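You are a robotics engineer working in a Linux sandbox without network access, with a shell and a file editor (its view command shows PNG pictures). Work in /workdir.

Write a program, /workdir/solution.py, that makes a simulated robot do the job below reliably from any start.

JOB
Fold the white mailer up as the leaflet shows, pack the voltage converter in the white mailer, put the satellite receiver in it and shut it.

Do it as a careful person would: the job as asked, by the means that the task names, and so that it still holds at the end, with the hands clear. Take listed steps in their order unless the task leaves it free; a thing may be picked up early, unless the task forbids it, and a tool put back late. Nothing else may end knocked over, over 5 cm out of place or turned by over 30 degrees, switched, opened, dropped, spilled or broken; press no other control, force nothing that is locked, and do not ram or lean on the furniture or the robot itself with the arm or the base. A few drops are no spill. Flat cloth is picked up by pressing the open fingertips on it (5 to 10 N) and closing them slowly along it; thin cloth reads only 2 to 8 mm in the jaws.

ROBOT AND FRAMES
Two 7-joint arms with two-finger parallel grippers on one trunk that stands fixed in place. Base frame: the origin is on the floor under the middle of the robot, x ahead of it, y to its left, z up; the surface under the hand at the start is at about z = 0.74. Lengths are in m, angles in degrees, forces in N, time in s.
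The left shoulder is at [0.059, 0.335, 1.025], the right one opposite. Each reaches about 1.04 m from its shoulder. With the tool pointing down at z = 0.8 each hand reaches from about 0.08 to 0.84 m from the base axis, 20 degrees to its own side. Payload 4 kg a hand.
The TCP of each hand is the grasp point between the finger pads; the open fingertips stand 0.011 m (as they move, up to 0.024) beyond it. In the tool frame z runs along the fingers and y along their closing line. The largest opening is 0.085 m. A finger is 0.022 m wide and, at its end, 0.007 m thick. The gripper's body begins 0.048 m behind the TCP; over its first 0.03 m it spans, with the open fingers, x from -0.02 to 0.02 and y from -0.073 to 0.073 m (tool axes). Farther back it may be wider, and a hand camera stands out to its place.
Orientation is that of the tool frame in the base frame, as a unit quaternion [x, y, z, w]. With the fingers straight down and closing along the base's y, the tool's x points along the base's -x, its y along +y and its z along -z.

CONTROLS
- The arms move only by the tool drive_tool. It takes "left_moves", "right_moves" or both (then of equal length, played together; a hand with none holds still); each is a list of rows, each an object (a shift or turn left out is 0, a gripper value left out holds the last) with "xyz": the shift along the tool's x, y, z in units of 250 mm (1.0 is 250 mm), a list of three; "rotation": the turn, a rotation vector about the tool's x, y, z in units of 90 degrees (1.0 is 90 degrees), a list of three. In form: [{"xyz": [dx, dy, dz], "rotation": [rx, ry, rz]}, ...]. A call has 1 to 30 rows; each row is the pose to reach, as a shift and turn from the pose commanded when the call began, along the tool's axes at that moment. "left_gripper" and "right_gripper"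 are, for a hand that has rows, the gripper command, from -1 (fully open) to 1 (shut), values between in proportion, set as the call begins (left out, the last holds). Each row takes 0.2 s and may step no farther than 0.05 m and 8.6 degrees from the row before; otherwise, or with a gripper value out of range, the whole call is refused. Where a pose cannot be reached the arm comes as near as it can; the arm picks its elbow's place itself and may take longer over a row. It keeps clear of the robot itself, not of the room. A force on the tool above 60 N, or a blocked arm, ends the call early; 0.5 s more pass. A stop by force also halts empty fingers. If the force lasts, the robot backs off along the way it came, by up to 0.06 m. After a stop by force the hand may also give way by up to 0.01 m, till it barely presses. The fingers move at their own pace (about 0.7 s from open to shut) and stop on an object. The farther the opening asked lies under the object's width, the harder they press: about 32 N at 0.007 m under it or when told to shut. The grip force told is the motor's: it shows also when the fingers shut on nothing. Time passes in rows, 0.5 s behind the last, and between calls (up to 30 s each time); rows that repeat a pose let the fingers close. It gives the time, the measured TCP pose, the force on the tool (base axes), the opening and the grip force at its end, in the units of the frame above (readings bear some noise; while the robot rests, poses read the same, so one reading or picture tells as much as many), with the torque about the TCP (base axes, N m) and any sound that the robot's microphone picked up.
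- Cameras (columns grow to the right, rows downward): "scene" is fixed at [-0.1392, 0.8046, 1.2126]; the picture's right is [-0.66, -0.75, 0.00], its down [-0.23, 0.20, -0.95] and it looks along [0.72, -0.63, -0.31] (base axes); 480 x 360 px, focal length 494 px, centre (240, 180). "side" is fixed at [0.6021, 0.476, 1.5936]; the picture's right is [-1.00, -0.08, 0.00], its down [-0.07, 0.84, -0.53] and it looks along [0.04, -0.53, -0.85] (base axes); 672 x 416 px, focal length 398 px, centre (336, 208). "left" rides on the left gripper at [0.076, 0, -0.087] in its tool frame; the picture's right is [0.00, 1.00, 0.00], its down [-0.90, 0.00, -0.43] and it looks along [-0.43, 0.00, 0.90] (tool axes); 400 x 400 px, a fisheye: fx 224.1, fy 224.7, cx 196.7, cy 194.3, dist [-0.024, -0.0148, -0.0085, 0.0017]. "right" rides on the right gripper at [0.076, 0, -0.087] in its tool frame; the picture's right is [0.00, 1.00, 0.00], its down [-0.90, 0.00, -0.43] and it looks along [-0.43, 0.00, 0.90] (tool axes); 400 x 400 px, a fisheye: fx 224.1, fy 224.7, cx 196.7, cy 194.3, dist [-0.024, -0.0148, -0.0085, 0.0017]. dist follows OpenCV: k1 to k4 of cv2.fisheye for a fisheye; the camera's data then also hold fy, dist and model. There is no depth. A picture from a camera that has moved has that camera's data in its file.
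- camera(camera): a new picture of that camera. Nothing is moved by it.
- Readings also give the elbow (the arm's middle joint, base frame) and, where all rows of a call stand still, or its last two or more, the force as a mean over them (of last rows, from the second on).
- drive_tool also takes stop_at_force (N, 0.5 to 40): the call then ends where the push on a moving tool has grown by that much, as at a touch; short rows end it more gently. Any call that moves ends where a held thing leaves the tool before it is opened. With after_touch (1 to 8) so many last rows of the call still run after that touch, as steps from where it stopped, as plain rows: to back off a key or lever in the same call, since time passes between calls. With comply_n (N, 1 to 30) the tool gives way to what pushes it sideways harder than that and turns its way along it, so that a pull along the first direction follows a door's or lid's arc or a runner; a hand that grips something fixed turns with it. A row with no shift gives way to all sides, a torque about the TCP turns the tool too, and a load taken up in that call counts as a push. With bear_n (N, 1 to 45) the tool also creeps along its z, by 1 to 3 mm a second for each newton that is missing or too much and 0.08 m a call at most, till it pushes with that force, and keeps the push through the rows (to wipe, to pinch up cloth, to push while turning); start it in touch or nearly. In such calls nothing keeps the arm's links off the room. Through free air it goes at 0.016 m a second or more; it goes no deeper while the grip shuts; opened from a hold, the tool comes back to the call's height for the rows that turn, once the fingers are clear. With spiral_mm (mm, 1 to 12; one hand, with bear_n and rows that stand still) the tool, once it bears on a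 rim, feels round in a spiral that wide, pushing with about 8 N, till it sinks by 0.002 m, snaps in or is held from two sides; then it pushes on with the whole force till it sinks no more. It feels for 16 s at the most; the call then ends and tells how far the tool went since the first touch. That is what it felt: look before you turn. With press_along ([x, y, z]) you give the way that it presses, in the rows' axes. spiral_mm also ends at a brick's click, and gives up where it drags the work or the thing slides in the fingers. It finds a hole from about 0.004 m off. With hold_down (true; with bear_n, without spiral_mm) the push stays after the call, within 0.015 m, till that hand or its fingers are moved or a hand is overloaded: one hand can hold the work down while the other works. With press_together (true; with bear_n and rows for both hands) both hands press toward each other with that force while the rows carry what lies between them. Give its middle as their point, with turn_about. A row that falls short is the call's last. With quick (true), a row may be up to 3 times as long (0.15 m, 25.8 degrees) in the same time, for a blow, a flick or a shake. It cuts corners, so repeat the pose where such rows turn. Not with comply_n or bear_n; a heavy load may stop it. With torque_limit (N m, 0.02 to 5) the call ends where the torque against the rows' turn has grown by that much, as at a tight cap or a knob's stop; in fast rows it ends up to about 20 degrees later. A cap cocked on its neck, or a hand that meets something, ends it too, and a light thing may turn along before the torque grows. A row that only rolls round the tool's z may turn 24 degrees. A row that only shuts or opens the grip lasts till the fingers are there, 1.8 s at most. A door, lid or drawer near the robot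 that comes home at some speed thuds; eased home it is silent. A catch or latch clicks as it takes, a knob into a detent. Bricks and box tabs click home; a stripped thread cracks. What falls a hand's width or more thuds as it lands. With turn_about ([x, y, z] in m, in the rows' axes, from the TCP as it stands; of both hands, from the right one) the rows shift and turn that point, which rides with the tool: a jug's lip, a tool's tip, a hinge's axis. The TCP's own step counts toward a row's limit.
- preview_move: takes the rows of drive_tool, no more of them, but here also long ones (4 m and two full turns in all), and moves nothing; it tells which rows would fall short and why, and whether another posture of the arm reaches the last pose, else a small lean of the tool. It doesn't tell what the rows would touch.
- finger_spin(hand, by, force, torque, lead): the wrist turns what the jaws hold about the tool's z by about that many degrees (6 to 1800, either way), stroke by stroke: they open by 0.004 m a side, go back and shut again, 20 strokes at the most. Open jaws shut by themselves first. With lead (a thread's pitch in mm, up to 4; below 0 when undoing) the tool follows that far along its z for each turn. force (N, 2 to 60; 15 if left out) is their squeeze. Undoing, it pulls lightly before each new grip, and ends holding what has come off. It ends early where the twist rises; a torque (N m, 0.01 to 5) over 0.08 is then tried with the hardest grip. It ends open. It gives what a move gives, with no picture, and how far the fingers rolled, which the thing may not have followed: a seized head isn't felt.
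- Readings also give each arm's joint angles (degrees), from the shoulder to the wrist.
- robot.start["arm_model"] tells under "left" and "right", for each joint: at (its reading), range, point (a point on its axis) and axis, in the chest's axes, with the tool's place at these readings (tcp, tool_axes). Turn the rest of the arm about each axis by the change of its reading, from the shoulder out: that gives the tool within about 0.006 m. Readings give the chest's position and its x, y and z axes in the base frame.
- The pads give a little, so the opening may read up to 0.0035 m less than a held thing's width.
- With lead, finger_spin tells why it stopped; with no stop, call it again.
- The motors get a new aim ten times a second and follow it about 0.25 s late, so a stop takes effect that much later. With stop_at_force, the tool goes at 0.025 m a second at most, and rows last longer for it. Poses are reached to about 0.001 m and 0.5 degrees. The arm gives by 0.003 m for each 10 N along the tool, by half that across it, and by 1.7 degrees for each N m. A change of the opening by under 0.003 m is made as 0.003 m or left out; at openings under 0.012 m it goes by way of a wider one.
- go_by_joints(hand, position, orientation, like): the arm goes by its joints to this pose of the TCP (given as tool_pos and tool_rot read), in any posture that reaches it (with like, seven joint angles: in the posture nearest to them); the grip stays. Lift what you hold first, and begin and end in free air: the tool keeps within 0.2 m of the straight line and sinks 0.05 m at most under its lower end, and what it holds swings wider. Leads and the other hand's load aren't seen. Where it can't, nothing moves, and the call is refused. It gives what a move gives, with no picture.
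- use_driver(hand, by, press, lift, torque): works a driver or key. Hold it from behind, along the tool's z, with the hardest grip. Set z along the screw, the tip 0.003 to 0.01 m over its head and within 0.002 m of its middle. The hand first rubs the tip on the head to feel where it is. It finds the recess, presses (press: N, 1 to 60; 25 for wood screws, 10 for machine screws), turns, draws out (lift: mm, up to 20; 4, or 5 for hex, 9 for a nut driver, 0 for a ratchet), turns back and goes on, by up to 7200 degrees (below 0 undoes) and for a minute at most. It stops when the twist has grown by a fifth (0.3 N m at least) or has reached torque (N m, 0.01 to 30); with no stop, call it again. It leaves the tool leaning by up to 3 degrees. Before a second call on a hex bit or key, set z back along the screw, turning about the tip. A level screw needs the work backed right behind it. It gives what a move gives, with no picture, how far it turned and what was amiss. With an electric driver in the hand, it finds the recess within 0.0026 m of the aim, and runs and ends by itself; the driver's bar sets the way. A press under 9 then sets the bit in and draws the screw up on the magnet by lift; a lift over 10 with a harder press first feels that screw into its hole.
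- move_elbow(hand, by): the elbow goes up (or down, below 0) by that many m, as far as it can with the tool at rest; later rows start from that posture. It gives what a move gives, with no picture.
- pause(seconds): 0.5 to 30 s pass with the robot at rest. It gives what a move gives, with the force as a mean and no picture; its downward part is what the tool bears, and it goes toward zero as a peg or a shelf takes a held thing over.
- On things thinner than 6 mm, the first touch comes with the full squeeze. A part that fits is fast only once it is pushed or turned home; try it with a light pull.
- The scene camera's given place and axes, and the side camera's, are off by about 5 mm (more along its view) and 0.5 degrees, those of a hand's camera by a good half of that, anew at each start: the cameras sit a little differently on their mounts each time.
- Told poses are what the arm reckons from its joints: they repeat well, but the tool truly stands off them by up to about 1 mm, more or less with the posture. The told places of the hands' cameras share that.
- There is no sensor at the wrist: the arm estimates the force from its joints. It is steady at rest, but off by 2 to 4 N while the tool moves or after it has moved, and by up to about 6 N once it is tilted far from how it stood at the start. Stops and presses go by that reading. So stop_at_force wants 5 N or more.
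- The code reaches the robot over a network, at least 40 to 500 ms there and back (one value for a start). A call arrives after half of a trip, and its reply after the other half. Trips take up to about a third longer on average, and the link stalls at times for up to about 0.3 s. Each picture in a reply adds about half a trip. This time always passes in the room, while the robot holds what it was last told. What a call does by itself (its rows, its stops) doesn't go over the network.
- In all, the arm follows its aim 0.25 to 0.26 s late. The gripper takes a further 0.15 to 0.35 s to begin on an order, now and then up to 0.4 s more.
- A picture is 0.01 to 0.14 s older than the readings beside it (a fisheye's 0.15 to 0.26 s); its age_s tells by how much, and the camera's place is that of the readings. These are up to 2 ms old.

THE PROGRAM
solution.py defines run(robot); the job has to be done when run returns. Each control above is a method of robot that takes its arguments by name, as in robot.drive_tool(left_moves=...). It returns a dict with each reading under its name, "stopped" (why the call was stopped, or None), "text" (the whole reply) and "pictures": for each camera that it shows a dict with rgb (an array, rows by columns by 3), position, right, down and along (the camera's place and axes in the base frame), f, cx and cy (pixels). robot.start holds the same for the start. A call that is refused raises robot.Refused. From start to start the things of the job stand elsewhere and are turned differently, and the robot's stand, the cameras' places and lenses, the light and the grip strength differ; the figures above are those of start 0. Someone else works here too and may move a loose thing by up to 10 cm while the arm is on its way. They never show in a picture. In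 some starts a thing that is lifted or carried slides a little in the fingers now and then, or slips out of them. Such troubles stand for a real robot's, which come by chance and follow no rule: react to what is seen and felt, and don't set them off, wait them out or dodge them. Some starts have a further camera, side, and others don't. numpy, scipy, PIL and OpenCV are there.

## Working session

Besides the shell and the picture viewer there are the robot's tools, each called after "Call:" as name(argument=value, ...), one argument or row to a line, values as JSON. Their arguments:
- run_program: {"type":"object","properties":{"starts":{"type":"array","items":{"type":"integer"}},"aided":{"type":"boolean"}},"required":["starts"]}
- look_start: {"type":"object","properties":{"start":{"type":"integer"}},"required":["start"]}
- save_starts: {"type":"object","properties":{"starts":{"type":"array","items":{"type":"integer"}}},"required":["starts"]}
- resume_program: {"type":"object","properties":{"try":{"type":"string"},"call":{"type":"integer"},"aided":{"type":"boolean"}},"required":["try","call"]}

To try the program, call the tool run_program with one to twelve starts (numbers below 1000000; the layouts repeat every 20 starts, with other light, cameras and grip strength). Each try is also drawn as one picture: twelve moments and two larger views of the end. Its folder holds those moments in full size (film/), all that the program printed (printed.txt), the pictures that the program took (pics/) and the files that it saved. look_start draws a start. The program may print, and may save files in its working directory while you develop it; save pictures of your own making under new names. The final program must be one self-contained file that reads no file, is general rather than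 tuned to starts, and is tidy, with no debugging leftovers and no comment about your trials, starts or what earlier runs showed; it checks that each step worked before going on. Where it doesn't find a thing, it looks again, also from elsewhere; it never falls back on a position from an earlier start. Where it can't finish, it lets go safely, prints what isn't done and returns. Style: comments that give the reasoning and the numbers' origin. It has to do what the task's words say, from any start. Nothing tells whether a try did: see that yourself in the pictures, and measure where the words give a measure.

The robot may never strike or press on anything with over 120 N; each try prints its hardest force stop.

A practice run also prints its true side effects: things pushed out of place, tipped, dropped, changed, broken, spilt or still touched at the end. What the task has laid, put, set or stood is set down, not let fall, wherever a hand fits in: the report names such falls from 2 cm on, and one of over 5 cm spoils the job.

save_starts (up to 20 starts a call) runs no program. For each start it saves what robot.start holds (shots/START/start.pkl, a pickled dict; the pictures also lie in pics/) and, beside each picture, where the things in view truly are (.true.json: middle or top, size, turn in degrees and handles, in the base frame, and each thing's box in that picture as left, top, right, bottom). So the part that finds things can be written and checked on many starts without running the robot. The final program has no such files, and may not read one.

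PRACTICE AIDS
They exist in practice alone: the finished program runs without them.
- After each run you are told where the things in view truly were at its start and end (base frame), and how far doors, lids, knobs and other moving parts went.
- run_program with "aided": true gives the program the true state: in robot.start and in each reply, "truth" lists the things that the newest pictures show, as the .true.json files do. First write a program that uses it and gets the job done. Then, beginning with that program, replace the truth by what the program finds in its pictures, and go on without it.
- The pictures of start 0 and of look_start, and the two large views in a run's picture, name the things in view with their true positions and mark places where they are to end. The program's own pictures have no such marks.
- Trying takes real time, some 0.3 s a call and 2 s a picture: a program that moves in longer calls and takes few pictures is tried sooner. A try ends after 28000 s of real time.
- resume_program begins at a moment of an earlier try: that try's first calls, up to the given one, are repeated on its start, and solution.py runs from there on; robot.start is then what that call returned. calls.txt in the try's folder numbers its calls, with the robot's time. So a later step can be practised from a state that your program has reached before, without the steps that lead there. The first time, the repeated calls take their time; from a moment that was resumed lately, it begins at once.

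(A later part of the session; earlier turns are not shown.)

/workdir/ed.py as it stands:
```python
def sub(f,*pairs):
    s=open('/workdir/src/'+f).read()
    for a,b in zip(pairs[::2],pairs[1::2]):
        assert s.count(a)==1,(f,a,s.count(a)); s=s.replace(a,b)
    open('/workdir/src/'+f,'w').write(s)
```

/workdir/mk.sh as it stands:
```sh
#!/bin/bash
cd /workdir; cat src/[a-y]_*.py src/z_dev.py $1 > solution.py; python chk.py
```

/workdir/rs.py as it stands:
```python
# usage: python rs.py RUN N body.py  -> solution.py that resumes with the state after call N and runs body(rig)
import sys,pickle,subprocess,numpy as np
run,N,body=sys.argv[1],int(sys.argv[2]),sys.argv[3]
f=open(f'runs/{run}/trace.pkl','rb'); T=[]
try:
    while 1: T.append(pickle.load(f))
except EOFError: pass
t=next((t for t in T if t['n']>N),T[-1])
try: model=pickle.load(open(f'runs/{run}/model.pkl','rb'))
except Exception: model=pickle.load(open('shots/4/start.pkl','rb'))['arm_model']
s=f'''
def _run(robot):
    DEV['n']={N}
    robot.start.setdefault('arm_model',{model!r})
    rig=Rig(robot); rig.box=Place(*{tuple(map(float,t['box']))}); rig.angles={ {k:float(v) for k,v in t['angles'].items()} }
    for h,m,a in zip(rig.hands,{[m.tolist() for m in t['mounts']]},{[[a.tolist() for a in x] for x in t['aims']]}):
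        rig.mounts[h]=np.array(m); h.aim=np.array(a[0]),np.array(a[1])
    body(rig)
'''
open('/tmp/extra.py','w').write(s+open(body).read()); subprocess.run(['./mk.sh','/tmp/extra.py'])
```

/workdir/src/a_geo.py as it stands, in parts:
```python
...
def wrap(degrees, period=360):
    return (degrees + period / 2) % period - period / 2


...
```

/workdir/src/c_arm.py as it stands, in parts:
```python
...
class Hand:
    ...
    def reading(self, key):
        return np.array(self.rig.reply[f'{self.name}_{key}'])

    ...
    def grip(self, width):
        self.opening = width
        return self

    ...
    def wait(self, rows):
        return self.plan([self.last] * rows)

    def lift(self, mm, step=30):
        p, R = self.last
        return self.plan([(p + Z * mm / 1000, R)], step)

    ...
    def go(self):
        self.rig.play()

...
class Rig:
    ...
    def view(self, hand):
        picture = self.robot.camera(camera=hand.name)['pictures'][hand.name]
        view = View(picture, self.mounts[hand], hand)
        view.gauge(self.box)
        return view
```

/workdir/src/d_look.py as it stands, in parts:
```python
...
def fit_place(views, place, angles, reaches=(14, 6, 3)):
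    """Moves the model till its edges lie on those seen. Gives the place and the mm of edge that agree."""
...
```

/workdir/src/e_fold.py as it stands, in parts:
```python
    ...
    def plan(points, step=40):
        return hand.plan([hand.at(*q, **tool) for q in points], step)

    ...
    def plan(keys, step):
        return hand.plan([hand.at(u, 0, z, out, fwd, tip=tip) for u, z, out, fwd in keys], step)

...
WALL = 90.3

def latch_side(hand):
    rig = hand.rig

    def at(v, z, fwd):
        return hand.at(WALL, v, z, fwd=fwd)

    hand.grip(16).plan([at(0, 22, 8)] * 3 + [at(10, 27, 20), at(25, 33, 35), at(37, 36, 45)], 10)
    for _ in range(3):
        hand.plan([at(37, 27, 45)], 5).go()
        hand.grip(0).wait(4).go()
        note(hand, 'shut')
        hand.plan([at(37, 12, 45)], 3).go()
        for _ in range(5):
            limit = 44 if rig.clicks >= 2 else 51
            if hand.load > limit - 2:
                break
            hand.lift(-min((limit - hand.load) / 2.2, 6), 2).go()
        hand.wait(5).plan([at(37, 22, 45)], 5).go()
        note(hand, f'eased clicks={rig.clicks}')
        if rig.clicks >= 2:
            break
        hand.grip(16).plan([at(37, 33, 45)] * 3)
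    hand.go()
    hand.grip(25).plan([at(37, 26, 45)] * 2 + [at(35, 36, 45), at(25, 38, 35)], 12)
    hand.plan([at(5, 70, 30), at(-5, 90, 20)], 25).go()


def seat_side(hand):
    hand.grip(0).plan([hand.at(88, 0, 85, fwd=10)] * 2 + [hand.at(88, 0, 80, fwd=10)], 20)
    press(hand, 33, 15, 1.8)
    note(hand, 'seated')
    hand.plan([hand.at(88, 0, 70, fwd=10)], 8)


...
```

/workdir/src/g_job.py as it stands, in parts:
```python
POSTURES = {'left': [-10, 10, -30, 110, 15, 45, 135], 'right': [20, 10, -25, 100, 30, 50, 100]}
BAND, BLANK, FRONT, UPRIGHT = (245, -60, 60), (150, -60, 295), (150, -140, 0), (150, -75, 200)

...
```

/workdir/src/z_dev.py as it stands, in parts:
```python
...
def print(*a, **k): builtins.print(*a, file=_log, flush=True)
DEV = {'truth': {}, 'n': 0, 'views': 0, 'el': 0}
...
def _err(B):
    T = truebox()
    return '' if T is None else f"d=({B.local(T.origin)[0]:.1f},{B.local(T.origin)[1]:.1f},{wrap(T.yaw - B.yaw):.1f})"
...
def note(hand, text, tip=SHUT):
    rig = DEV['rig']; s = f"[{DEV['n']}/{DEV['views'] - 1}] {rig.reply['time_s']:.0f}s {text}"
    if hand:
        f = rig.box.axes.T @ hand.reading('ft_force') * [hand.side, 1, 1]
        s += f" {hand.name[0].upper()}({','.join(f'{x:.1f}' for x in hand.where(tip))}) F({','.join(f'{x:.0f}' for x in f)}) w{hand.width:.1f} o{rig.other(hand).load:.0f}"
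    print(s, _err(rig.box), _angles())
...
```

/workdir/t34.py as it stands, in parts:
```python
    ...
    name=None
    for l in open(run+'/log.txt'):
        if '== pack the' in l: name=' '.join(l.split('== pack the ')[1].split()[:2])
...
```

```bash
cd /workdir; r=$(ls runs | tail -1); cat runs/$r/log.txt | cut -c1-220; grep -H 'rolled R' runs/07[168]_start*/log.txt | sed 's#runs/##; s#/log.txt##' | sed -E 's/(LBE|LFE|RBE|RFE|BW|FW|LOW)=[-0-9]+ ?//g' | cut -c1-130
```

```text
[151/0] 291s fit 46 d=(3.3,-0.4,-0.1) d=(3.0,10.5,5.4) RIW=107 ROW=90 RWT=63 RFE=90 RBE=90 LBE=85 LFE=84 FW=91 BW=90
[152/0] 292s 27 R(91.3,36.5,25.8) F(-0,1,3) w16.5 o10 d=(3.0,10.5,5.4) RWT=66
      {'right inner wall': 108.9, 'right outer wall': 89.8, 'right wall top': 66.4} 0.6 [0.16 0.28 0.03]
[153/0] 293s 24 R(90.9,36.4,23.3) F(-0,1,5) w16.5 o10 d=(3.0,10.5,5.4) 
      {'right inner wall': 108.5, 'right outer wall': 89.7, 'right wall top': 66.4} 0.5 [0.09 0.37 0.15]
[154/0] 294s 21 R(90.7,35.9,22.3) F(-0,-1,9) w16.5 o10 d=(3.0,10.5,5.4) RWT=70
      {'right inner wall': 104.6, 'right outer wall': 89.6, 'right wall top': 70.3} 0.1 [0.08 0.51 0.11]
[155/0] 296s shut R(91.6,36.5,22.3) F(1,-1,8) w9.2 o9 d=(3.1,10.3,5.6) RIW=111
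      {'right inner wall': 111.0, 'right outer wall': 90.0, 'right wall top': 69.1} 25.8 [ 0.4  -0.12  0.28]
[156/0] 297s 12 clicks 0 R(91.6,36.6,22.3) F(3,-3,29) w9.2 o9 d=(3.1,10.3,5.6) 
      {'right inner wall': 111.1, 'right outer wall': 90.0, 'right wall top': 68.9} 25.3 [0.05 0.45 0.23]
[157/0] 298s 8 clicks 0 R(91.6,36.6,22.3) F(3,-4,36) w9.2 o10 d=(3.1,10.3,5.6) 
      {'right inner wall': 111.0, 'right outer wall': 90.0, 'right wall top': 69.0} 26.1 [-0.14  0.89  0.05]
[158/0] 299s 5 clicks 0 R(91.6,36.6,22.2) F(4,-5,43) w9.5 o9 d=(3.1,10.3,5.6) 
      {'right inner wall': 110.7, 'right outer wall': 90.0, 'right wall top': 69.3} 25.7 [-0.08  0.82  0.21]
[158/0] 299s END d=(3.1,10.3,5.6) 
071_start41:[131/31] 300s rolled R(47.6,1.2,35.2) F(0,3,2) w50.3 o10 d=(0.8,0.4,0.2) RIW=30 RWT=96 ROW=90
071_start44:[123/29] 257s rolled R(48.2,-0.1,34.9) F(-2,-1,2) w50.0 o10 d=(1.4,1.6,-0.2) RIW=33 RWT=93 ROW=90
071_start45:[156/39] 294s rolled R(46.9,-0.4,36.1) F(-1,-1,2) w50.0 o8 d=(1.6,1.7,0.6) ROW=90 RWT=99 RIW=24
071_start46:[132/31] 311s rolled R(47.8,0.1,35.5) F(-1,2,3) w50.4 o9 d=(0.8,1.0,0.3) ROW=90 RIW=26 RWT=99
071_start47:[135/33] 283s rolled R(48.2,-0.2,35.7) F(0,-2,2) w50.8 o4 d=(-0.2,1.1,0.2) RIW=25 RWT=99 ROW=90 
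071_start48:[139/33] 273s rolled R(47.1,0.6,35.8) F(1,1,2) w50.0 o9 d=(0.0,1.9,1.0) RIW=27 RWT=98 ROW=89
071_start49:[174/38] 362s rolled R(47.0,0.8,34.7) F(-1,-1,3) w50.8 o13 d=(1.4,-0.8,-0.4) ROW=90 RIW=57 RWT=72
071_start50:[125/27] 259s rolled R(48.3,-0.2,34.5) F(2,2,2) w50.3 o3 d=(0.7,0.8,0.6) ROW=88 RIW=49 RWT=80
071_start56:[148/37] 312s rolled R(47.7,1.1,34.3) F(-2,-1,1) w49.9 o13 d=(0.1,0.9,0.5) ROW=90 RWT=86 RIW=40
076_start40:[145/35] 278s rolled R(46.8,0.2,33.9) F(-1,-2,3) w50.8 o9 d=(-0.4,0.9,0.1) ROW=90 RWT=96 RIW=30 
076_start49:[137/33] 272s rolled R(47.4,0.7,35.3) F(-1,-0,4) w50.4 o8 d=(0.1,-0.5,-0.3) ROW=90 RIW=26 RWT=100 
076_start53:[126/29] 281s rolled R(47.4,-0.7,35.2) F(-0,1,1) w50.8 o5 d=(-0.2,0.2,0.1) ROW=90 RIW=26 RWT=99 
076_start57:[138/33] 309s rolled R(47.5,-0.1,34.8) F(0,0,2) w49.6 o8 d=(1.7,-0.3,-0.0) ROW=90 RWT=90 RIW=37
076_start58:[143/35] 328s rolled R(48.4,1.0,34.9) F(-0,1,2) w50.4 o10 d=(0.6,0.8,-0.0) ROW=90 RWT=72 RIW=56
076_start59:[150/37] 328s rolled R(48.0,0.0,34.5) F(-0,-1,2) w50.5 o8 d=(1.6,0.1,0.0) RIW=36 ROW=90 RWT=91
076_start62:[144/35] 304s rolled R(47.9,0.0,35.3) F(-2,-0,2) w50.5 o9 d=(1.6,1.0,0.2) RIW=36 ROW=90 RWT=90
076_start66:[131/31] 263s rolled R(47.4,1.2,34.7) F(-0,0,2) w50.8 o10 d=(1.1,1.1,0.2) RIW=31 RWT=95 ROW=90 
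076_start68:[145/35] 286s rolled R(46.7,0.3,36.1) F(1,-1,4) w50.0 o8 d=(1.3,-1.9,-0.1) ROW=89 RWT=72 RIW=54
076_start71:[132/31] 288s rolled R(47.8,0.4,35.0) F(-2,1,2) w50.9 o6 d=(1.1,0.8,0.1) ROW=90 RIW=25 RWT=99 
078_start64:[132/35] 268s rolled R(47.7,0.5,34.1) F(-2,0,0) w48.3 o10 d=(1.7,0.8,-0.2) RIW=39 RWT=89 ROW=90 
078_start65:[159/43] 357s rolled R(47.7,0.9,34.6) F(-2,1,1) w50.8 o7 d=(0.9,0.8,-0.0) ROW=90 RWT=97 RIW=28
078_start67:[135/33] 290s rolled R(47.8,0.9,34.1) F(0,-1,2) w50.4 o9 d=(0.1,0.7,0.4) ROW=90 RWT=95 RIW=31
078_start69:[151/38] 284s rolled R(47.5,0.1,35.1) F(-1,0,2) w50.0 o9 d=(0.0,-0.2,0.3) RIW=29 ROW=89 RWT=98 
078_start70:[123/31] 243s rolled R(47.7,-0.1,35.0) F(-0,-0,3) w50.0 o10 d=(2.6,0.3,-0.2) ROW=90 RIW=57 RWT=70 
078_start73:[127/31] 274s rolled R(47.9,-0.7,34.9) F(1,1,2) w50.0 o9 d=(1.1,0.6,0.2) ROW=90 RIW=26 RWT=99 
078_start74:[144/39] 281s rolled R(47.5,-0.7,34.1) F(0,-1,3) w50.7 o11 d=(2.1,-1.4,-0.3) ROW=89 RWT=73 RIW=54 
078_start74:[190/46] 348s rolled R(33.2,0.6,60.9) F(-3,-4,35) w55.7 o1 d=(-32.7,5.1,-1.1) ROW=75 RWT=35 RIW=78 
078_start76:[156/40] 334s rolled R(47.5,0.3,34.4) F(1,-2,1) w50.5 o12 d=(1.5,0.4,-0.1) ROW=90 RIW=39 RWT=88
078_start79:[134/33] 323s rolled R(47.8,0.7,34.5) F(-1,0,2) w50.8 o9 d=(0.4,-0.1,-0.3) RIW=59 RWT=70 ROW=90
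```

```bash
cd /workdir; cat > /tmp/h.py <<'E'
def body(rig):
    hand=rig.right; turn=0
    def at(v, z, fwd): return hand.at(WALL+0.3*turn, v, z, fwd=fwd, yaw=turn)
    def show(t):
        note(hand,t); print('     ',{k[13:]:round(v['now'],1) for k,v in DEV['truth'].items() if 'now' in v and ('right' in k) and 'wing' not in k and 'ear' not in k and v['now']>5}, hand.reading('grasp_force'), rig.clicks)
    hand.grip(16).plan([at(0, 22, 8)] * 3 + [at(10, 27, 20), at(25, 33, 35), at(37, 36, 45)], 10).go()
    box,s=fit_place([rig.view(rig.left)],rig.box,rig.angles); note(None,f'fit {s:.0f} {_err(box)}')
    turn=wrap(box.yaw-rig.box.yaw)
E
cp /tmp/h.py /tmp/b.py; cat >> /tmp/b.py <<'E'
    hand.plan([at(37, 36, 45), at(37, 27, 45), at(37,16,45)], 5).go(); show('16')
    hand.grip(0).wait(4).go(); show('shut')
    for z in (12,8,5):
        hand.plan([at(37, z, 45)], 3).go(); show(f'{z} clicks {rig.clicks}')
        if rig.clicks>=2: break
E
python rs.py 078_start74 149 /tmp/b.py
```

```text
(no output)
```

Call:
resume_program(
  try="078_start74",
  call=149,
  aided=true,
)

```text
start 74: the program ran to its end; ended at 298 s after 7 calls; force stops 0; side effects: pm box left back ear is still touched; pm box right side is still touched; pm box right roll is still touched; pm box right inner is still touched; pm box left front ear is still touched; picture: runs/083_start74/film.png
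truly, at the start (base frame, m): white mailer middle [0.352, 0.044, 0.741], turned -126.0 degrees; voltage converter middle [0.429, -0.382, 0.761], turned 1.0 degrees; white mailer inside top [0.355, 0.042, 0.743], turned -126.0 degrees; satellite receiver middle [0.427, -0.288, 0.761], turned 1.0 degrees; small work board middle [0.428, -0.335, 0.746], turned 1.0 degrees; white mailer left lid wing middle [0.549, 0.029, 0.741], turned to 0.0 degrees (shut 90.0, open 0.0); white mailer left back ear middle [0.486, 0.087, 0.741], turned to 0.0 degrees (shut 90.0, open 0.0); mailer leaflet middle [0.78, 0.049, 0.873], turned -90.0 degrees; white mailer lid middle [0.487, -0.055, 0.741], turned to -0.0 degrees (shut 90.0, open 0.0); white mailer back wall middle [0.42, -0.006, 0.741], turned to -0.0 degrees (shut 90.0, open 0.0); white mailer tuck flap middle [0.551, -0.102, 0.741], turned to -0.0 degrees (shut 90.0, open 0.0); white mailer left outer wall middle [0.425, 0.144, 0.741], turned to -0.0 degrees (shut 90.0, open 0.0); white mailer left wall top middle [0.445, 0.172, 0.741], turned to 0.0 degrees (shut 90.0, open 0.0); white mailer left inner wall middle [0.465, 0.198, 0.741], turned to 0.0 degrees (shut 90.0, open 0.0); white mailer right lid wing middle [0.425, -0.139, 0.741], turned to 0.0 degrees (shut 90.0, open 0.0); white mailer right back ear middle [0.352, -0.097, 0.741], turned to 0.0 degrees (shut 90.0, open 0.0)
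truly, at the end (base frame, m): white mailer middle [0.464, 0.084, 0.741], turned -85.0 degrees; voltage converter middle [0.429, -0.382, 0.761], turned 1.0 degrees; white mailer inside top [0.468, 0.084, 0.743], turned -85.0 degrees; satellite receiver middle [0.427, -0.288, 0.761], turned 1.0 degrees; white mailer right inner wall middle [0.471, -0.003, 0.775], turned to 109.9 degrees (shut 90.0, open 0.0); white mailer right outer wall middle [0.471, -0.009, 0.772], turned to 89.9 degrees (shut 90.0, open 0.0); white mailer right wall top middle [0.471, -0.006, 0.804], turned to 70.2 degrees (shut 90.0, open 0.0); white mailer right front ear middle [0.441, -0.009, 0.77], turned to 89.5 degrees (shut 90.0, open 0.0); white mailer left front ear middle [0.427, 0.174, 0.77], turned to 82.9 degrees (shut 90.0, open 0.0); white mailer left back ear middle [0.486, 0.178, 0.77], turned to 84.5 degrees (shut 90.0, open 0.0); white mailer left lid wing middle [0.509, 0.192, 0.855], turned to -0.0 degrees (shut 90.0, open 0.0); white mailer left outer wall middle [0.454, 0.207, 0.742], turned to 0.3 degrees (shut 90.0, open 0.0); white mailer left wall top middle [0.451, 0.241, 0.742], turned to 0.1 degrees (shut 90.0, open 0.0); white mailer back wall middle [0.517, 0.088, 0.772], turned to 90.5 degrees (shut 90.0, open 0.0); white mailer front wall middle [0.411, 0.079, 0.772], turned to 91.4 degrees (shut 90.0, open 0.0); white mailer lid middle [0.517, 0.088, 0.855], turned to -0.6 degrees (shut 90.0, open 0.0)
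truly, parts that move: white mailer left lid wing turns from 90 (shut) to 0 (open) degrees: 0 at the start, 0 to 0 on the way, -0 at the end; white mailer left back ear turns from 90 (shut) to 0 (open) degrees: 0 at the start, 0 to 89.5 on the way, 84.5 at the end; white mailer lid turns from 90 (shut) to 0 (open) degrees: -0 at the start, -0.6 to -0 on the way, -0.6 at the end; white mailer back wall turns from 90 (shut) to 0 (open) degrees: -0 at the start, -0 to 90.5 on the way, 90.5 at the end; white mailer tuck flap turns from 90 (shut) to 0 (open) degrees: -0 at the start, -0 to -0 on the way, -0 at the end; white mailer left outer wall turns from 90 (shut) to 0 (open) degrees: -0 at the start, -0 to 0.3 on the way, 0.3 at the end; white mailer left wall top turns from 90 (shut) to 0 (open) degrees: 0 at the start, 0 to 0.1 on the way, 0.1 at the end; white mailer left inner wall turns from 90 (shut) to 0 (open) degrees: 0 at the start, 0 to 0 on the way, 0 at the end
```

```bash
cd /workdir; r=$(ls runs | tail -1); cat runs/$r/log.txt | cut -c1-220; cp /tmp/h.py /tmp/b.py; cat >> /tmp/b.py <<'E'
    hand.plan([at(37, 36, 45), at(37, 27, 45)], 5).go(); show('27')
    hand.grip(0).wait(4).go(); show('shut')
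    hand.plan([at(37, 6, 45)], 3).go(); show('6')
    hand.grip(15).wait(4).go(); show('open')
    for z in (10,13,16,18,20,22,24,16,10):
        hand.plan([at(37, z, 45)], 2).go(); show(f'{z}')
E
python rs.py 078_start74 149 /tmp/b.py
```

```text
[151/0] 291s fit 46 d=(3.3,-0.4,-0.1) d=(3.0,10.5,5.4) RIW=107 ROW=90 RWT=63 RFE=90 RBE=90 LBE=85 LFE=84 FW=91 BW=90
[152/0] 293s 16 R(91.2,36.2,21.3) F(1,-1,19) w16.0 o10 d=(3.0,10.5,5.4) RWT=70
      {'right inner wall': 105.7, 'right outer wall': 89.7, 'right wall top': 70.1} 0.2 0
[153/0] 295s shut R(91.5,36.4,21.1) F(2,-1,15) w9.2 o11 d=(3.1,10.2,5.6) RIW=110
      {'right inner wall': 110.4, 'right outer wall': 90.0, 'right wall top': 69.7} 25.3 0
[154/0] 296s 12 clicks 0 R(91.4,36.4,21.0) F(2,-3,24) w9.2 o9 d=(3.1,10.2,5.6) 
      {'right inner wall': 110.4, 'right outer wall': 90.0, 'right wall top': 69.7} 26.3 0
[155/0] 297s 8 clicks 0 R(91.4,36.4,21.1) F(3,-3,36) w9.5 o11 d=(3.1,10.2,5.6) 
      {'right inner wall': 110.2, 'right outer wall': 90.0, 'right wall top': 69.8} 25.5 0
[156/0] 298s 5 clicks 0 R(91.4,36.5,21.0) F(4,-4,40) w9.5 o10 d=(3.1,10.2,5.6) 
      {'right inner wall': 109.9, 'right outer wall': 89.9, 'right wall top': 70.2} 25.7 0
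[156/0] 298s END d=(3.1,10.2,5.6) 
```

Call:
resume_program(
  try="078_start74",
  call=149,
  aided=true,
)

```text
start 74: the program ran to its end; ended at 307 s after 15 calls; force stops 0; side effects: pm box left back ear is still touched; pm box right roll is still touched; pm box right inner is still touched; pm box left front ear is still touched; pm box left dust is still touched; picture: runs/084_start74/film.png
truly, at the start (base frame, m): white mailer middle [0.352, 0.044, 0.741], turned -126.0 degrees; voltage converter middle [0.429, -0.382, 0.761], turned 1.0 degrees; white mailer inside top [0.355, 0.042, 0.743], turned -126.0 degrees; satellite receiver middle [0.427, -0.288, 0.761], turned 1.0 degrees; small work board middle [0.428, -0.335, 0.746], turned 1.0 degrees; white mailer left lid wing middle [0.549, 0.029, 0.741], turned to 0.0 degrees (shut 90.0, open 0.0); white mailer left back ear middle [0.486, 0.087, 0.741], turned to 0.0 degrees (shut 90.0, open 0.0); mailer leaflet middle [0.78, 0.049, 0.873], turned -90.0 degrees; white mailer lid middle [0.487, -0.055, 0.741], turned to -0.0 degrees (shut 90.0, open 0.0); white mailer back wall middle [0.42, -0.006, 0.741], turned to -0.0 degrees (shut 90.0, open 0.0); white mailer tuck flap middle [0.551, -0.102, 0.741], turned to -0.0 degrees (shut 90.0, open 0.0); white mailer left outer wall middle [0.425, 0.144, 0.741], turned to -0.0 degrees (shut 90.0, open 0.0); white mailer left wall top middle [0.445, 0.172, 0.741], turned to 0.0 degrees (shut 90.0, open 0.0); white mailer left inner wall middle [0.465, 0.198, 0.741], turned to 0.0 degrees (shut 90.0, open 0.0); white mailer right lid wing middle [0.425, -0.139, 0.741], turned to 0.0 degrees (shut 90.0, open 0.0); white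 mailer right back ear middle [0.352, -0.097, 0.741], turned to 0.0 degrees (shut 90.0, open 0.0)
truly, at the end (base frame, m): white mailer middle [0.464, 0.083, 0.741], turned -86.0 degrees; voltage converter middle [0.429, -0.382, 0.761], turned 1.0 degrees; white mailer inside top [0.468, 0.084, 0.743], turned -86.0 degrees; satellite receiver middle [0.427, -0.288, 0.761], turned 1.0 degrees; white mailer right inner wall middle [0.471, -0.001, 0.775], turned to 103.8 degrees (shut 90.0, open 0.0); white mailer right outer wall middle [0.471, -0.01, 0.772], turned to 89.6 degrees (shut 90.0, open 0.0); white mailer right wall top middle [0.471, -0.007, 0.804], turned to 70.9 degrees (shut 90.0, open 0.0); white mailer right front ear middle [0.442, -0.009, 0.77], turned to 89.5 degrees (shut 90.0, open 0.0); white mailer left front ear middle [0.427, 0.174, 0.77], turned to 82.4 degrees (shut 90.0, open 0.0); white mailer left back ear middle [0.487, 0.178, 0.77], turned to 84.0 degrees (shut 90.0, open 0.0); white mailer left lid wing middle [0.509, 0.191, 0.855], turned to 0.0 degrees (shut 90.0, open 0.0); white mailer left outer wall middle [0.454, 0.207, 0.742], turned to 0.3 degrees (shut 90.0, open 0.0); white mailer left wall top middle [0.452, 0.241, 0.742], turned to 0.1 degrees (shut 90.0, open 0.0); white mailer front wall middle [0.411, 0.079, 0.772], turned to 91.4 degrees (shut 90.0, open 0.0); white mailer back wall middle [0.518, 0.087, 0.772], turned to 90.7 degrees (shut 90.0, open 0.0); white mailer lid middle [0.517, 0.087, 0.855], turned to -0.3 degrees (shut 90.0, open 0.0)
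truly, parts that move: white mailer left lid wing turns from 90 (shut) to 0 (open) degrees: 0 at the start, 0 to 0 on the way, 0 at the end; white mailer left back ear turns from 90 (shut) to 0 (open) degrees: 0 at the start, 0 to 89.5 on the way, 84 at the end; white mailer lid turns from 90 (shut) to 0 (open) degrees: -0 at the start, -0.3 to -0 on the way, -0.3 at the end; white mailer back wall turns from 90 (shut) to 0 (open) degrees: -0 at the start, -0 to 90.7 on the way, 90.7 at the end; white mailer tuck flap turns from 90 (shut) to 0 (open) degrees: -0 at the start, -0 to -0 on the way, -0 at the end; white mailer left outer wall turns from 90 (shut) to 0 (open) degrees: -0 at the start, -0 to 0.3 on the way, 0.3 at the end; white mailer left wall top turns from 90 (shut) to 0 (open) degrees: 0 at the start, 0 to 0.1 on the way, 0.1 at the end; white mailer left inner wall turns from 90 (shut) to 0 (open) degrees: 0 at the start, 0 to 0 on the way, 0 at the end
```

```bash
cd /workdir; r=$(ls runs | tail -1); cat runs/$r/log.txt | cut -c1-220
```

```text
[151/0] 291s fit 46 d=(3.3,-0.4,-0.1) d=(3.0,10.5,5.4) RIW=107 ROW=90 RWT=63 RFE=90 RBE=90 LBE=85 LFE=84 FW=91 BW=90
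[152/0] 292s 27 R(91.1,36.6,25.8) F(-0,1,3) w16.5 o10 d=(3.0,10.5,5.4) RWT=66
      {'right inner wall': 108.9, 'right outer wall': 89.7, 'right wall top': 66.2} 0.7 0
[153/0] 294s shut R(91.5,36.7,25.6) F(0,1,3) w9.2 o10 d=(3.6,10.5,5.4) RIW=113
      {'right inner wall': 113.0, 'right outer wall': 90.1, 'right wall top': 66.9} 25.3 0
[154/0] 296s 6 R(91.5,36.9,24.2) F(5,-7,42) w9.5 o9 d=(3.6,10.5,5.4) 
      {'right inner wall': 111.5, 'right outer wall': 90.0, 'right wall top': 68.6} 25.6 0
[155/0] 298s open R(90.8,37.5,24.2) F(-0,1,4) w15.7 o9 d=(3.7,10.5,5.4) RIW=107
      {'right inner wall': 107.4, 'right outer wall': 89.7, 'right wall top': 67.1} 1.1 0
[156/0] 299s 10 R(90.3,35.7,20.6) F(2,-3,31) w15.7 o10 d=(3.7,10.5,5.4) RIW=104 RWT=71
      {'right inner wall': 103.7, 'right outer wall': 89.6, 'right wall top': 71.0} 0.2 0
[157/0] 300s 13 R(90.5,35.7,20.6) F(2,-1,25) w15.7 o9 d=(3.7,10.5,5.4) 
      {'right inner wall': 103.7, 'right outer wall': 89.6, 'right wall top': 70.9} 0.7 0
[158/0] 301s 16 R(90.5,35.9,20.9) F(1,0,18) w15.7 o9 d=(3.7,10.5,5.4) 
      {'right inner wall': 103.8, 'right outer wall': 89.6, 'right wall top': 70.8} 0.5 0
[159/0] 302s 18 R(90.5,36.0,21.2) F(0,0,16) w15.7 o9 d=(3.7,10.5,5.4) 
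      {'right inner wall': 103.8, 'right outer wall': 89.6, 'right wall top': 70.8} 1.4 0
[160/0] 303s 20 R(90.6,36.2,21.6) F(-0,1,12) w15.7 o9 d=(3.7,10.5,5.4) 
      {'right inner wall': 103.8, 'right outer wall': 89.6, 'right wall top': 70.8} 0.9 0
[161/0] 304s 22 R(90.6,36.2,22.1) F(-1,1,7) w15.7 o9 d=(3.7,10.5,5.4) 
      {'right inner wall': 103.9, 'right outer wall': 89.6, 'right wall top': 70.7} 1.5 0
[162/0] 304s 24 R(90.7,36.1,22.3) F(-1,1,5) w15.7 o9 d=(3.7,10.5,5.4) 
      {'right inner wall': 104.0, 'right outer wall': 89.6, 'right wall top': 70.6} 1.5 0
[163/0] 306s 16 R(90.7,36.1,21.6) F(0,-1,20) w15.7 o10 d=(3.7,10.5,5.4) 
      {'right inner wall': 103.9, 'right outer wall': 89.6, 'right wall top': 70.7} 0.7 0
[164/0] 307s 10 R(90.6,35.6,20.5) F(2,-2,31) w15.7 o9 d=(3.7,10.5,5.4) 
      {'right inner wall': 103.8, 'right outer wall': 89.6, 'right wall top': 70.9} 0.7 0
[164/0] 307s END d=(3.7,10.5,5.4) 
```

```bash
cd /workdir; cp /tmp/h.py /tmp/b.py; cat >> /tmp/b.py <<'E'
    hand.plan([at(37, 36, 45), at(37, 27, 45), at(37,16,45)], 5).go(); show('16')
    for order in (11.5,10.5,10,9.5,9,8.5,8):
        hand.grip(order).wait(5).go(); show(f'order {order}')
        hand.plan([at(37, 9, 45)], 3).go(); show('press')
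        if rig.clicks>=2: break
        hand.plan([at(37, 24, 45)], 5).go()
        hand.grip(15).wait(2).plan([at(37, 16, 45)], 5).go()
E
python rs.py 078_start74 149 /tmp/b.py
```

```text
(no output)
```

Call:
resume_program(
  try="078_start74",
  call=149,
  aided=true,
)

```text
start 74: the program ran to its end; ended at 334 s after 28 calls; force stops 0; side effects: pm box left front ear is still touched; pm box left back ear is still touched; pm box right side is still touched; pm box right roll is still touched; pm box right inner is still touched; picture: runs/085_start74/film.png
truly, at the start (base frame, m): white mailer middle [0.352, 0.044, 0.741], turned -126.0 degrees; voltage converter middle [0.429, -0.382, 0.761], turned 1.0 degrees; white mailer inside top [0.355, 0.042, 0.743], turned -126.0 degrees; satellite receiver middle [0.427, -0.288, 0.761], turned 1.0 degrees; small work board middle [0.428, -0.335, 0.746], turned 1.0 degrees; white mailer left lid wing middle [0.549, 0.029, 0.741], turned to 0.0 degrees (shut 90.0, open 0.0); white mailer left back ear middle [0.486, 0.087, 0.741], turned to 0.0 degrees (shut 90.0, open 0.0); mailer leaflet middle [0.78, 0.049, 0.873], turned -90.0 degrees; white mailer lid middle [0.487, -0.055, 0.741], turned to -0.0 degrees (shut 90.0, open 0.0); white mailer back wall middle [0.42, -0.006, 0.741], turned to -0.0 degrees (shut 90.0, open 0.0); white mailer tuck flap middle [0.551, -0.102, 0.741], turned to -0.0 degrees (shut 90.0, open 0.0); white mailer left outer wall middle [0.425, 0.144, 0.741], turned to -0.0 degrees (shut 90.0, open 0.0); white mailer left wall top middle [0.445, 0.172, 0.741], turned to 0.0 degrees (shut 90.0, open 0.0); white mailer left inner wall middle [0.465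, 0.198, 0.741], turned to 0.0 degrees (shut 90.0, open 0.0); white mailer right lid wing middle [0.425, -0.139, 0.741], turned to 0.0 degrees (shut 90.0, open 0.0); white mailer right back ear middle [0.352, -0.097, 0.741], turned to 0.0 degrees (shut 90.0, open 0.0)
truly, at the end (base frame, m): white mailer middle [0.465, 0.083, 0.741], turned -85.0 degrees; voltage converter middle [0.429, -0.382, 0.761], turned 1.0 degrees; white mailer inside top [0.469, 0.084, 0.743], turned -85.0 degrees; satellite receiver middle [0.427, -0.288, 0.761], turned 1.0 degrees; white mailer right inner wall middle [0.472, -0.003, 0.773], turned to 91.9 degrees (shut 90.0, open 0.0); white mailer right outer wall middle [0.473, -0.01, 0.772], turned to 89.6 degrees (shut 90.0, open 0.0); white mailer right wall top middle [0.472, -0.006, 0.803], turned to 88.5 degrees (shut 90.0, open 0.0); white mailer right front ear middle [0.442, -0.009, 0.77], turned to 89.5 degrees (shut 90.0, open 0.0); white mailer left front ear middle [0.426, 0.174, 0.77], turned to 80.9 degrees (shut 90.0, open 0.0); white mailer left back ear middle [0.488, 0.178, 0.772], turned to 84.3 degrees (shut 90.0, open 0.0); white mailer left lid wing middle [0.515, 0.192, 0.855], turned to 0.0 degrees (shut 90.0, open 0.0); white mailer left outer wall middle [0.454, 0.207, 0.742], turned to 0.4 degrees (shut 90.0, open 0.0); white mailer left wall top middle [0.451, 0.241, 0.742], turned to 0.1 degrees (shut 90.0, open 0.0); white mailer front wall middle [0.411, 0.079, 0.772], turned to 90.3 degrees (shut 90.0, open 0.0); white mailer back wall middle [0.52, 0.088, 0.772], turned to 87.5 degrees (shut 90.0, open 0.0); white mailer lid middle [0.524, 0.088, 0.855], turned to -0.4 degrees (shut 90.0, open 0.0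)
truly, parts that move: white mailer left lid wing turns from 90 (shut) to 0 (open) degrees: 0 at the start, 0 to 0 on the way, 0 at the end; white mailer left back ear turns from 90 (shut) to 0 (open) degrees: 0 at the start, 0 to 89.5 on the way, 84.3 at the end; white mailer lid turns from 90 (shut) to 0 (open) degrees: -0 at the start, -0.4 to -0 on the way, -0.4 at the end; white mailer back wall turns from 90 (shut) to 0 (open) degrees: -0 at the start, -0 to 90.5 on the way, 87.5 at the end; white mailer tuck flap turns from 90 (shut) to 0 (open) degrees: -0 at the start, -0 to -0 on the way, -0 at the end; white mailer left outer wall turns from 90 (shut) to 0 (open) degrees: -0 at the start, -0 to 0.4 on the way, 0.4 at the end; white mailer left wall top turns from 90 (shut) to 0 (open) degrees: 0 at the start, 0 to 0.1 on the way, 0.1 at the end; white mailer left inner wall turns from 90 (shut) to 0 (open) degrees: 0 at the start, 0 to 0 on the way, 0 at the end
```

```bash
cd /workdir; r=$(ls runs | tail -1); cat runs/$r/log.txt | cut -c1-220
```

```text
[151/0] 291s fit 46 d=(3.3,-0.4,-0.1) d=(3.0,10.5,5.4) RIW=107 ROW=90 RWT=63 RFE=90 RBE=90 LBE=85 LFE=84 FW=91 BW=90
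[152/0] 293s 16 R(91.0,36.0,21.3) F(1,-1,19) w16.0 o10 d=(3.0,10.5,5.4) RWT=70
      {'right inner wall': 105.1, 'right outer wall': 89.6, 'right wall top': 70.5} 0.0 0
[153/0] 295s order 11.5 R(89.8,35.9,21.1) F(1,-1,18) w12.9 o10 d=(3.0,10.5,5.4) 
      {'right inner wall': 105.9, 'right outer wall': 89.8, 'right wall top': 69.8} 4.1 0
[154/0] 296s press R(89.8,36.0,20.9) F(3,-4,32) w13.2 o9 d=(3.0,10.5,5.4) 
      {'right inner wall': 105.9, 'right outer wall': 89.8, 'right wall top': 69.8} 3.3 0
  STOP [155] stopped in row 3 (right hand): the held thing left the tool; the commanded pose is now the measured one [-0.2, -1.9, 5.4] [1.0, -1.1, 1.2]
[158/0] 302s order 10.5 R(90.6,36.9,21.8) F(1,-3,15) w13.7 o7 d=(4.0,10.6,5.3) BW=87
      {'right inner wall': 104.5, 'right outer wall': 89.6, 'right wall top': 70.5} 10.5 0
[159/0] 303s press R(90.7,36.9,21.7) F(3,-5,30) w13.7 o7 d=(4.0,10.6,5.3) 
      {'right inner wall': 104.7, 'right outer wall': 89.6, 'right wall top': 70.4} 10.0 0
[162/0] 309s order 10 R(91.3,36.8,21.7) F(0,-1,15) w13.2 o8 d=(4.7,10.5,5.4) 
      {'right inner wall': 105.9, 'right outer wall': 89.6, 'right wall top': 69.9} 7.2 0
[163/0] 310s press R(91.3,36.9,21.8) F(2,-3,30) w12.9 o7 d=(4.7,10.5,5.4) 
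      {'right inner wall': 105.9, 'right outer wall': 89.6, 'right wall top': 69.9} 7.6 0
[166/0] 315s order 9.5 R(90.9,36.7,22.2) F(0,-0,15) w13.7 o8 d=(4.9,10.4,5.5) 
      {'right inner wall': 104.6, 'right outer wall': 89.6, 'right wall top': 70.4} 11.1 0
[167/0] 316s press R(91.0,36.8,22.1) F(2,-3,30) w13.7 o7 d=(4.9,10.4,5.5) 
      {'right inner wall': 104.7, 'right outer wall': 89.6, 'right wall top': 70.4} 10.4 0
[170/0] 320s order 9 R(91.6,36.7,22.1) F(0,0,15) w12.9 o8 d=(5.0,10.4,5.5) 
      {'right inner wall': 106.2, 'right outer wall': 89.7, 'right wall top': 69.7} 11.6 0
[171/0] 322s press R(91.7,36.8,22.1) F(2,-4,31) w12.9 o7 d=(5.0,10.7,5.7) 
      {'right inner wall': 106.3, 'right outer wall': 89.7, 'right wall top': 69.7} 11.5 0
  STOP [174] stopped in row 5 (right hand): the held thing left the tool; the commanded pose is now the measured one [-1.7, -0.3, 4.2] [1.3, -2.1, 2.3]
  > [174] heard: click, click
[175/0] 331s order 8.5 R(91.6,37.4,20.8) F(4,1,14) w10.1 o4 d=(3.9,10.6,6.4) RIW=98 RWT=82 LFE=81
      {'right inner wall': 98.2, 'right outer wall': 90.0, 'right wall top': 81.7} 3.5 2
  STOP [176] stopped in row 3 (right hand): the held thing left the tool; the commanded pose is now the measured one [-2.5, -1.6, 4.0] [0.3, -2.1, 3.4]
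[177/0] 334s press R(91.6,37.8,20.2) F(3,-3,30) w9.5 o4 d=(3.5,11.3,6.0) RIW=92 RWT=88
      {'right inner wall': 91.9, 'right outer wall': 89.6, 'right wall top': 88.5} 2.5 2
[177/0] 334s END d=(3.5,11.3,6.0) 
```

```bash
cd /workdir; python - <<'E'
from ed import sub
s=open('src/e_fold.py').read()
a=s.index('def latch_side'); b=s.index('def seat_side')
s=s[:a]+'''def latch_side(hand):
    rig, turn = hand.rig, 0

    def at(v, z, fwd=45):
        return hand.at(WALL + 0.3 * turn, v, z, fwd=fwd, yaw=turn)

    hand.grip(16).plan([at(0, 22, 8)] * 3 + [at(10, 27, 20), at(25, 33, 35), at(37, 36)], 10).go()
    if hand is rig.right:
        box, support = fit_place([rig.view(rig.left)], rig.box, rig.angles)
        turn = np.clip(wrap(box.yaw - rig.box.yaw), 0, 7)
        note(None, f'skew {turn:.1f} {support:.0f} {_err(box)}')
    for order in (6, 0, 7.5, 4.5):
        hand.plan([at(37, 36), at(37, 27), at(37, 12 if order else 27)], 5).go()
        hand.grip(order).wait(4).plan([at(37, 26)], 1).go()
        note(hand, f'shut {order} clicks={rig.clicks}')
        hand.plan([at(37, 12)], 3).go()
        for _ in range(5):
            limit = 34 if rig.clicks >= 2 else 51
            if hand.load > limit - 2:
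                break
            hand.lift(-min((limit - hand.load) / 2.2, 6), 2).go()
        hand.wait(3).plan([at(37, 22)], 5).go()
        note(hand, f'eased clicks={rig.clicks}')
        if rig.clicks >= 2:
            break
        hand.grip(16).plan([at(37, 26)] * 3)
    hand.go()
    hand.grip(25).plan([at(37, 26)] * 2 + [at(35, 36), at(25, 38, 35)], 12)
    hand.plan([at(5, 70, 30), at(-5, 90, 20)], 25).go()


'''+s[b:]
open('src/e_fold.py','w').write(s)
sub('g_job.py','(150, -75, 200)','(150, -110, 200)')
E
cat > /tmp/b.py <<'E'
def body(rig):
    latch_side(rig.right); seat_side(rig.right); rig.right.go()
E
python rs.py 078_start74 149 /tmp/b.py
```

```text
(no output)
```

Call:
resume_program(
  try="078_start74",
  call=149,
  aided=true,
)

```text
start 74: the program ran to its end; ended at 313 s after 13 calls; force stops 0; side effects: pm box left back ear is still touched; pm box left front ear is still touched; picture: runs/086_start74/film.png
truly, at the start (base frame, m): white mailer middle [0.352, 0.044, 0.741], turned -126.0 degrees; voltage converter middle [0.429, -0.382, 0.761], turned 1.0 degrees; white mailer inside top [0.355, 0.042, 0.743], turned -126.0 degrees; satellite receiver middle [0.427, -0.288, 0.761], turned 1.0 degrees; small work board middle [0.428, -0.335, 0.746], turned 1.0 degrees; white mailer left lid wing middle [0.549, 0.029, 0.741], turned to 0.0 degrees (shut 90.0, open 0.0); white mailer left back ear middle [0.486, 0.087, 0.741], turned to 0.0 degrees (shut 90.0, open 0.0); mailer leaflet middle [0.78, 0.049, 0.873], turned -90.0 degrees; white mailer lid middle [0.487, -0.055, 0.741], turned to -0.0 degrees (shut 90.0, open 0.0); white mailer back wall middle [0.42, -0.006, 0.741], turned to -0.0 degrees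 (shut 90.0, open 0.0); white mailer tuck flap middle [0.551, -0.102, 0.741], turned to -0.0 degrees (shut 90.0, open 0.0); white mailer left outer wall middle [0.425, 0.144, 0.741], turned to -0.0 degrees (shut 90.0, open 0.0); white mailer left wall top middle [0.445, 0.172, 0.741], turned to 0.0 degrees (shut 90.0, open 0.0); white mailer left inner wall middle [0.465, 0.198, 0.741], turned to 0.0 degrees (shut 90.0, open 0.0); white mailer right lid wing middle [0.425, -0.139, 0.741], turned to 0.0 degrees (shut 90.0, open 0.0); white mailer right back ear middle [0.352, -0.097, 0.741], turned to 0.0 degrees (shut 90.0, open 0.0)
truly, at the end (base frame, m): white mailer middle [0.464, 0.082, 0.742], turned -85.0 degrees; voltage converter middle [0.429, -0.382, 0.761], turned 1.0 degrees; white mailer inside top [0.468, 0.082, 0.743], turned -85.0 degrees; satellite receiver middle [0.427, -0.288, 0.761], turned 1.0 degrees; white mailer right wall top middle [0.472, -0.008, 0.802], turned to 93.0 degrees (shut 90.0, open 0.0); white mailer left front ear middle [0.427, 0.173, 0.77], turned to 80.8 degrees (shut 90.0, open 0.0); white mailer left back ear middle [0.486, 0.177, 0.77], turned to 82.6 degrees (shut 90.0, open 0.0); white mailer right inner wall middle [0.471, -0.004, 0.772], turned to 86.3 degrees (shut 90.0, open 0.0); white mailer right outer wall middle [0.472, -0.011, 0.772], turned to 89.6 degrees (shut 90.0, open 0.0); white mailer left lid wing middle [0.509, 0.191, 0.855], turned to -0.0 degrees (shut 90.0, open 0.0); white mailer left outer wall middle [0.454, 0.206, 0.742], turned to 0.8 degrees (shut 90.0, open 0.0); white mailer right lid wing middle [0.525, -0.018, 0.855], turned to 1.3 degrees (shut 90.0, open 0.0); white mailer left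 wall top middle [0.451, 0.239, 0.742], turned to 0.1 degrees (shut 90.0, open 0.0); white mailer front wall middle [0.411, 0.078, 0.772], turned to 91.3 degrees (shut 90.0, open 0.0); white mailer lid middle [0.517, 0.086, 0.855], turned to -1.2 degrees (shut 90.0, open 0.0); white mailer back wall middle [0.518, 0.086, 0.772], turned to 90.8 degrees (shut 90.0, open 0.0)
truly, parts that move: white mailer left lid wing turns from 90 (shut) to 0 (open) degrees: 0 at the start, 0 to 0 on the way, -0 at the end; white mailer left back ear turns from 90 (shut) to 0 (open) degrees: 0 at the start, 0 to 89.5 on the way, 82.6 at the end; white mailer lid turns from 90 (shut) to 0 (open) degrees: -0 at the start, -1.2 to -0 on the way, -1.2 at the end; white mailer back wall turns from 90 (shut) to 0 (open) degrees: -0 at the start, -0 to 90.8 on the way, 90.8 at the end; white mailer tuck flap turns from 90 (shut) to 0 (open) degrees: -0 at the start, -0 to -0 on the way, -0 at the end; white mailer left outer wall turns from 90 (shut) to 0 (open) degrees: -0 at the start, -0 to 0.8 on the way, 0.8 at the end; white mailer left wall top turns from 90 (shut) to 0 (open) degrees: 0 at the start, 0 to 0.1 on the way, 0.1 at the end; white mailer left inner wall turns from 90 (shut) to 0 (open) degrees: 0 at the start, 0 to 0 on the way, 0 at the end
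```

```bash
cd /workdir; r=$(ls runs | tail -1); cat runs/$r/log.txt | cut -c1-220
```

```text
[151/0] 291s skew 5.5 46 d=(3.3,-0.4,-0.1) d=(3.0,10.5,5.4) RIW=107 ROW=90 RWT=63 RFE=90 RBE=90 LBE=85 LFE=84 FW=91 BW=90
[153/0] 298s shut 6 clicks=0 R(91.7,35.8,23.4) F(-1,1,-2) w9.5 o12 d=(3.6,10.5,5.4) RIW=111 RWT=69 tilt1
  > [157] heard: click, click
[157/0] 304s eased clicks=2 R(91.5,36.6,20.5) F(-1,1,-1) w9.5 o11 d=(3.5,10.9,5.8) RIW=90 RWT=91 tilt1
[161/0] 311s seated R(84.6,-0.3,58.2) F(4,-6,33) w0.0 o8 d=(4.6,10.7,5.7) RIW=86 RWT=94
[162/0] 312s END d=(4.8,10.7,5.7) LFE=81
```

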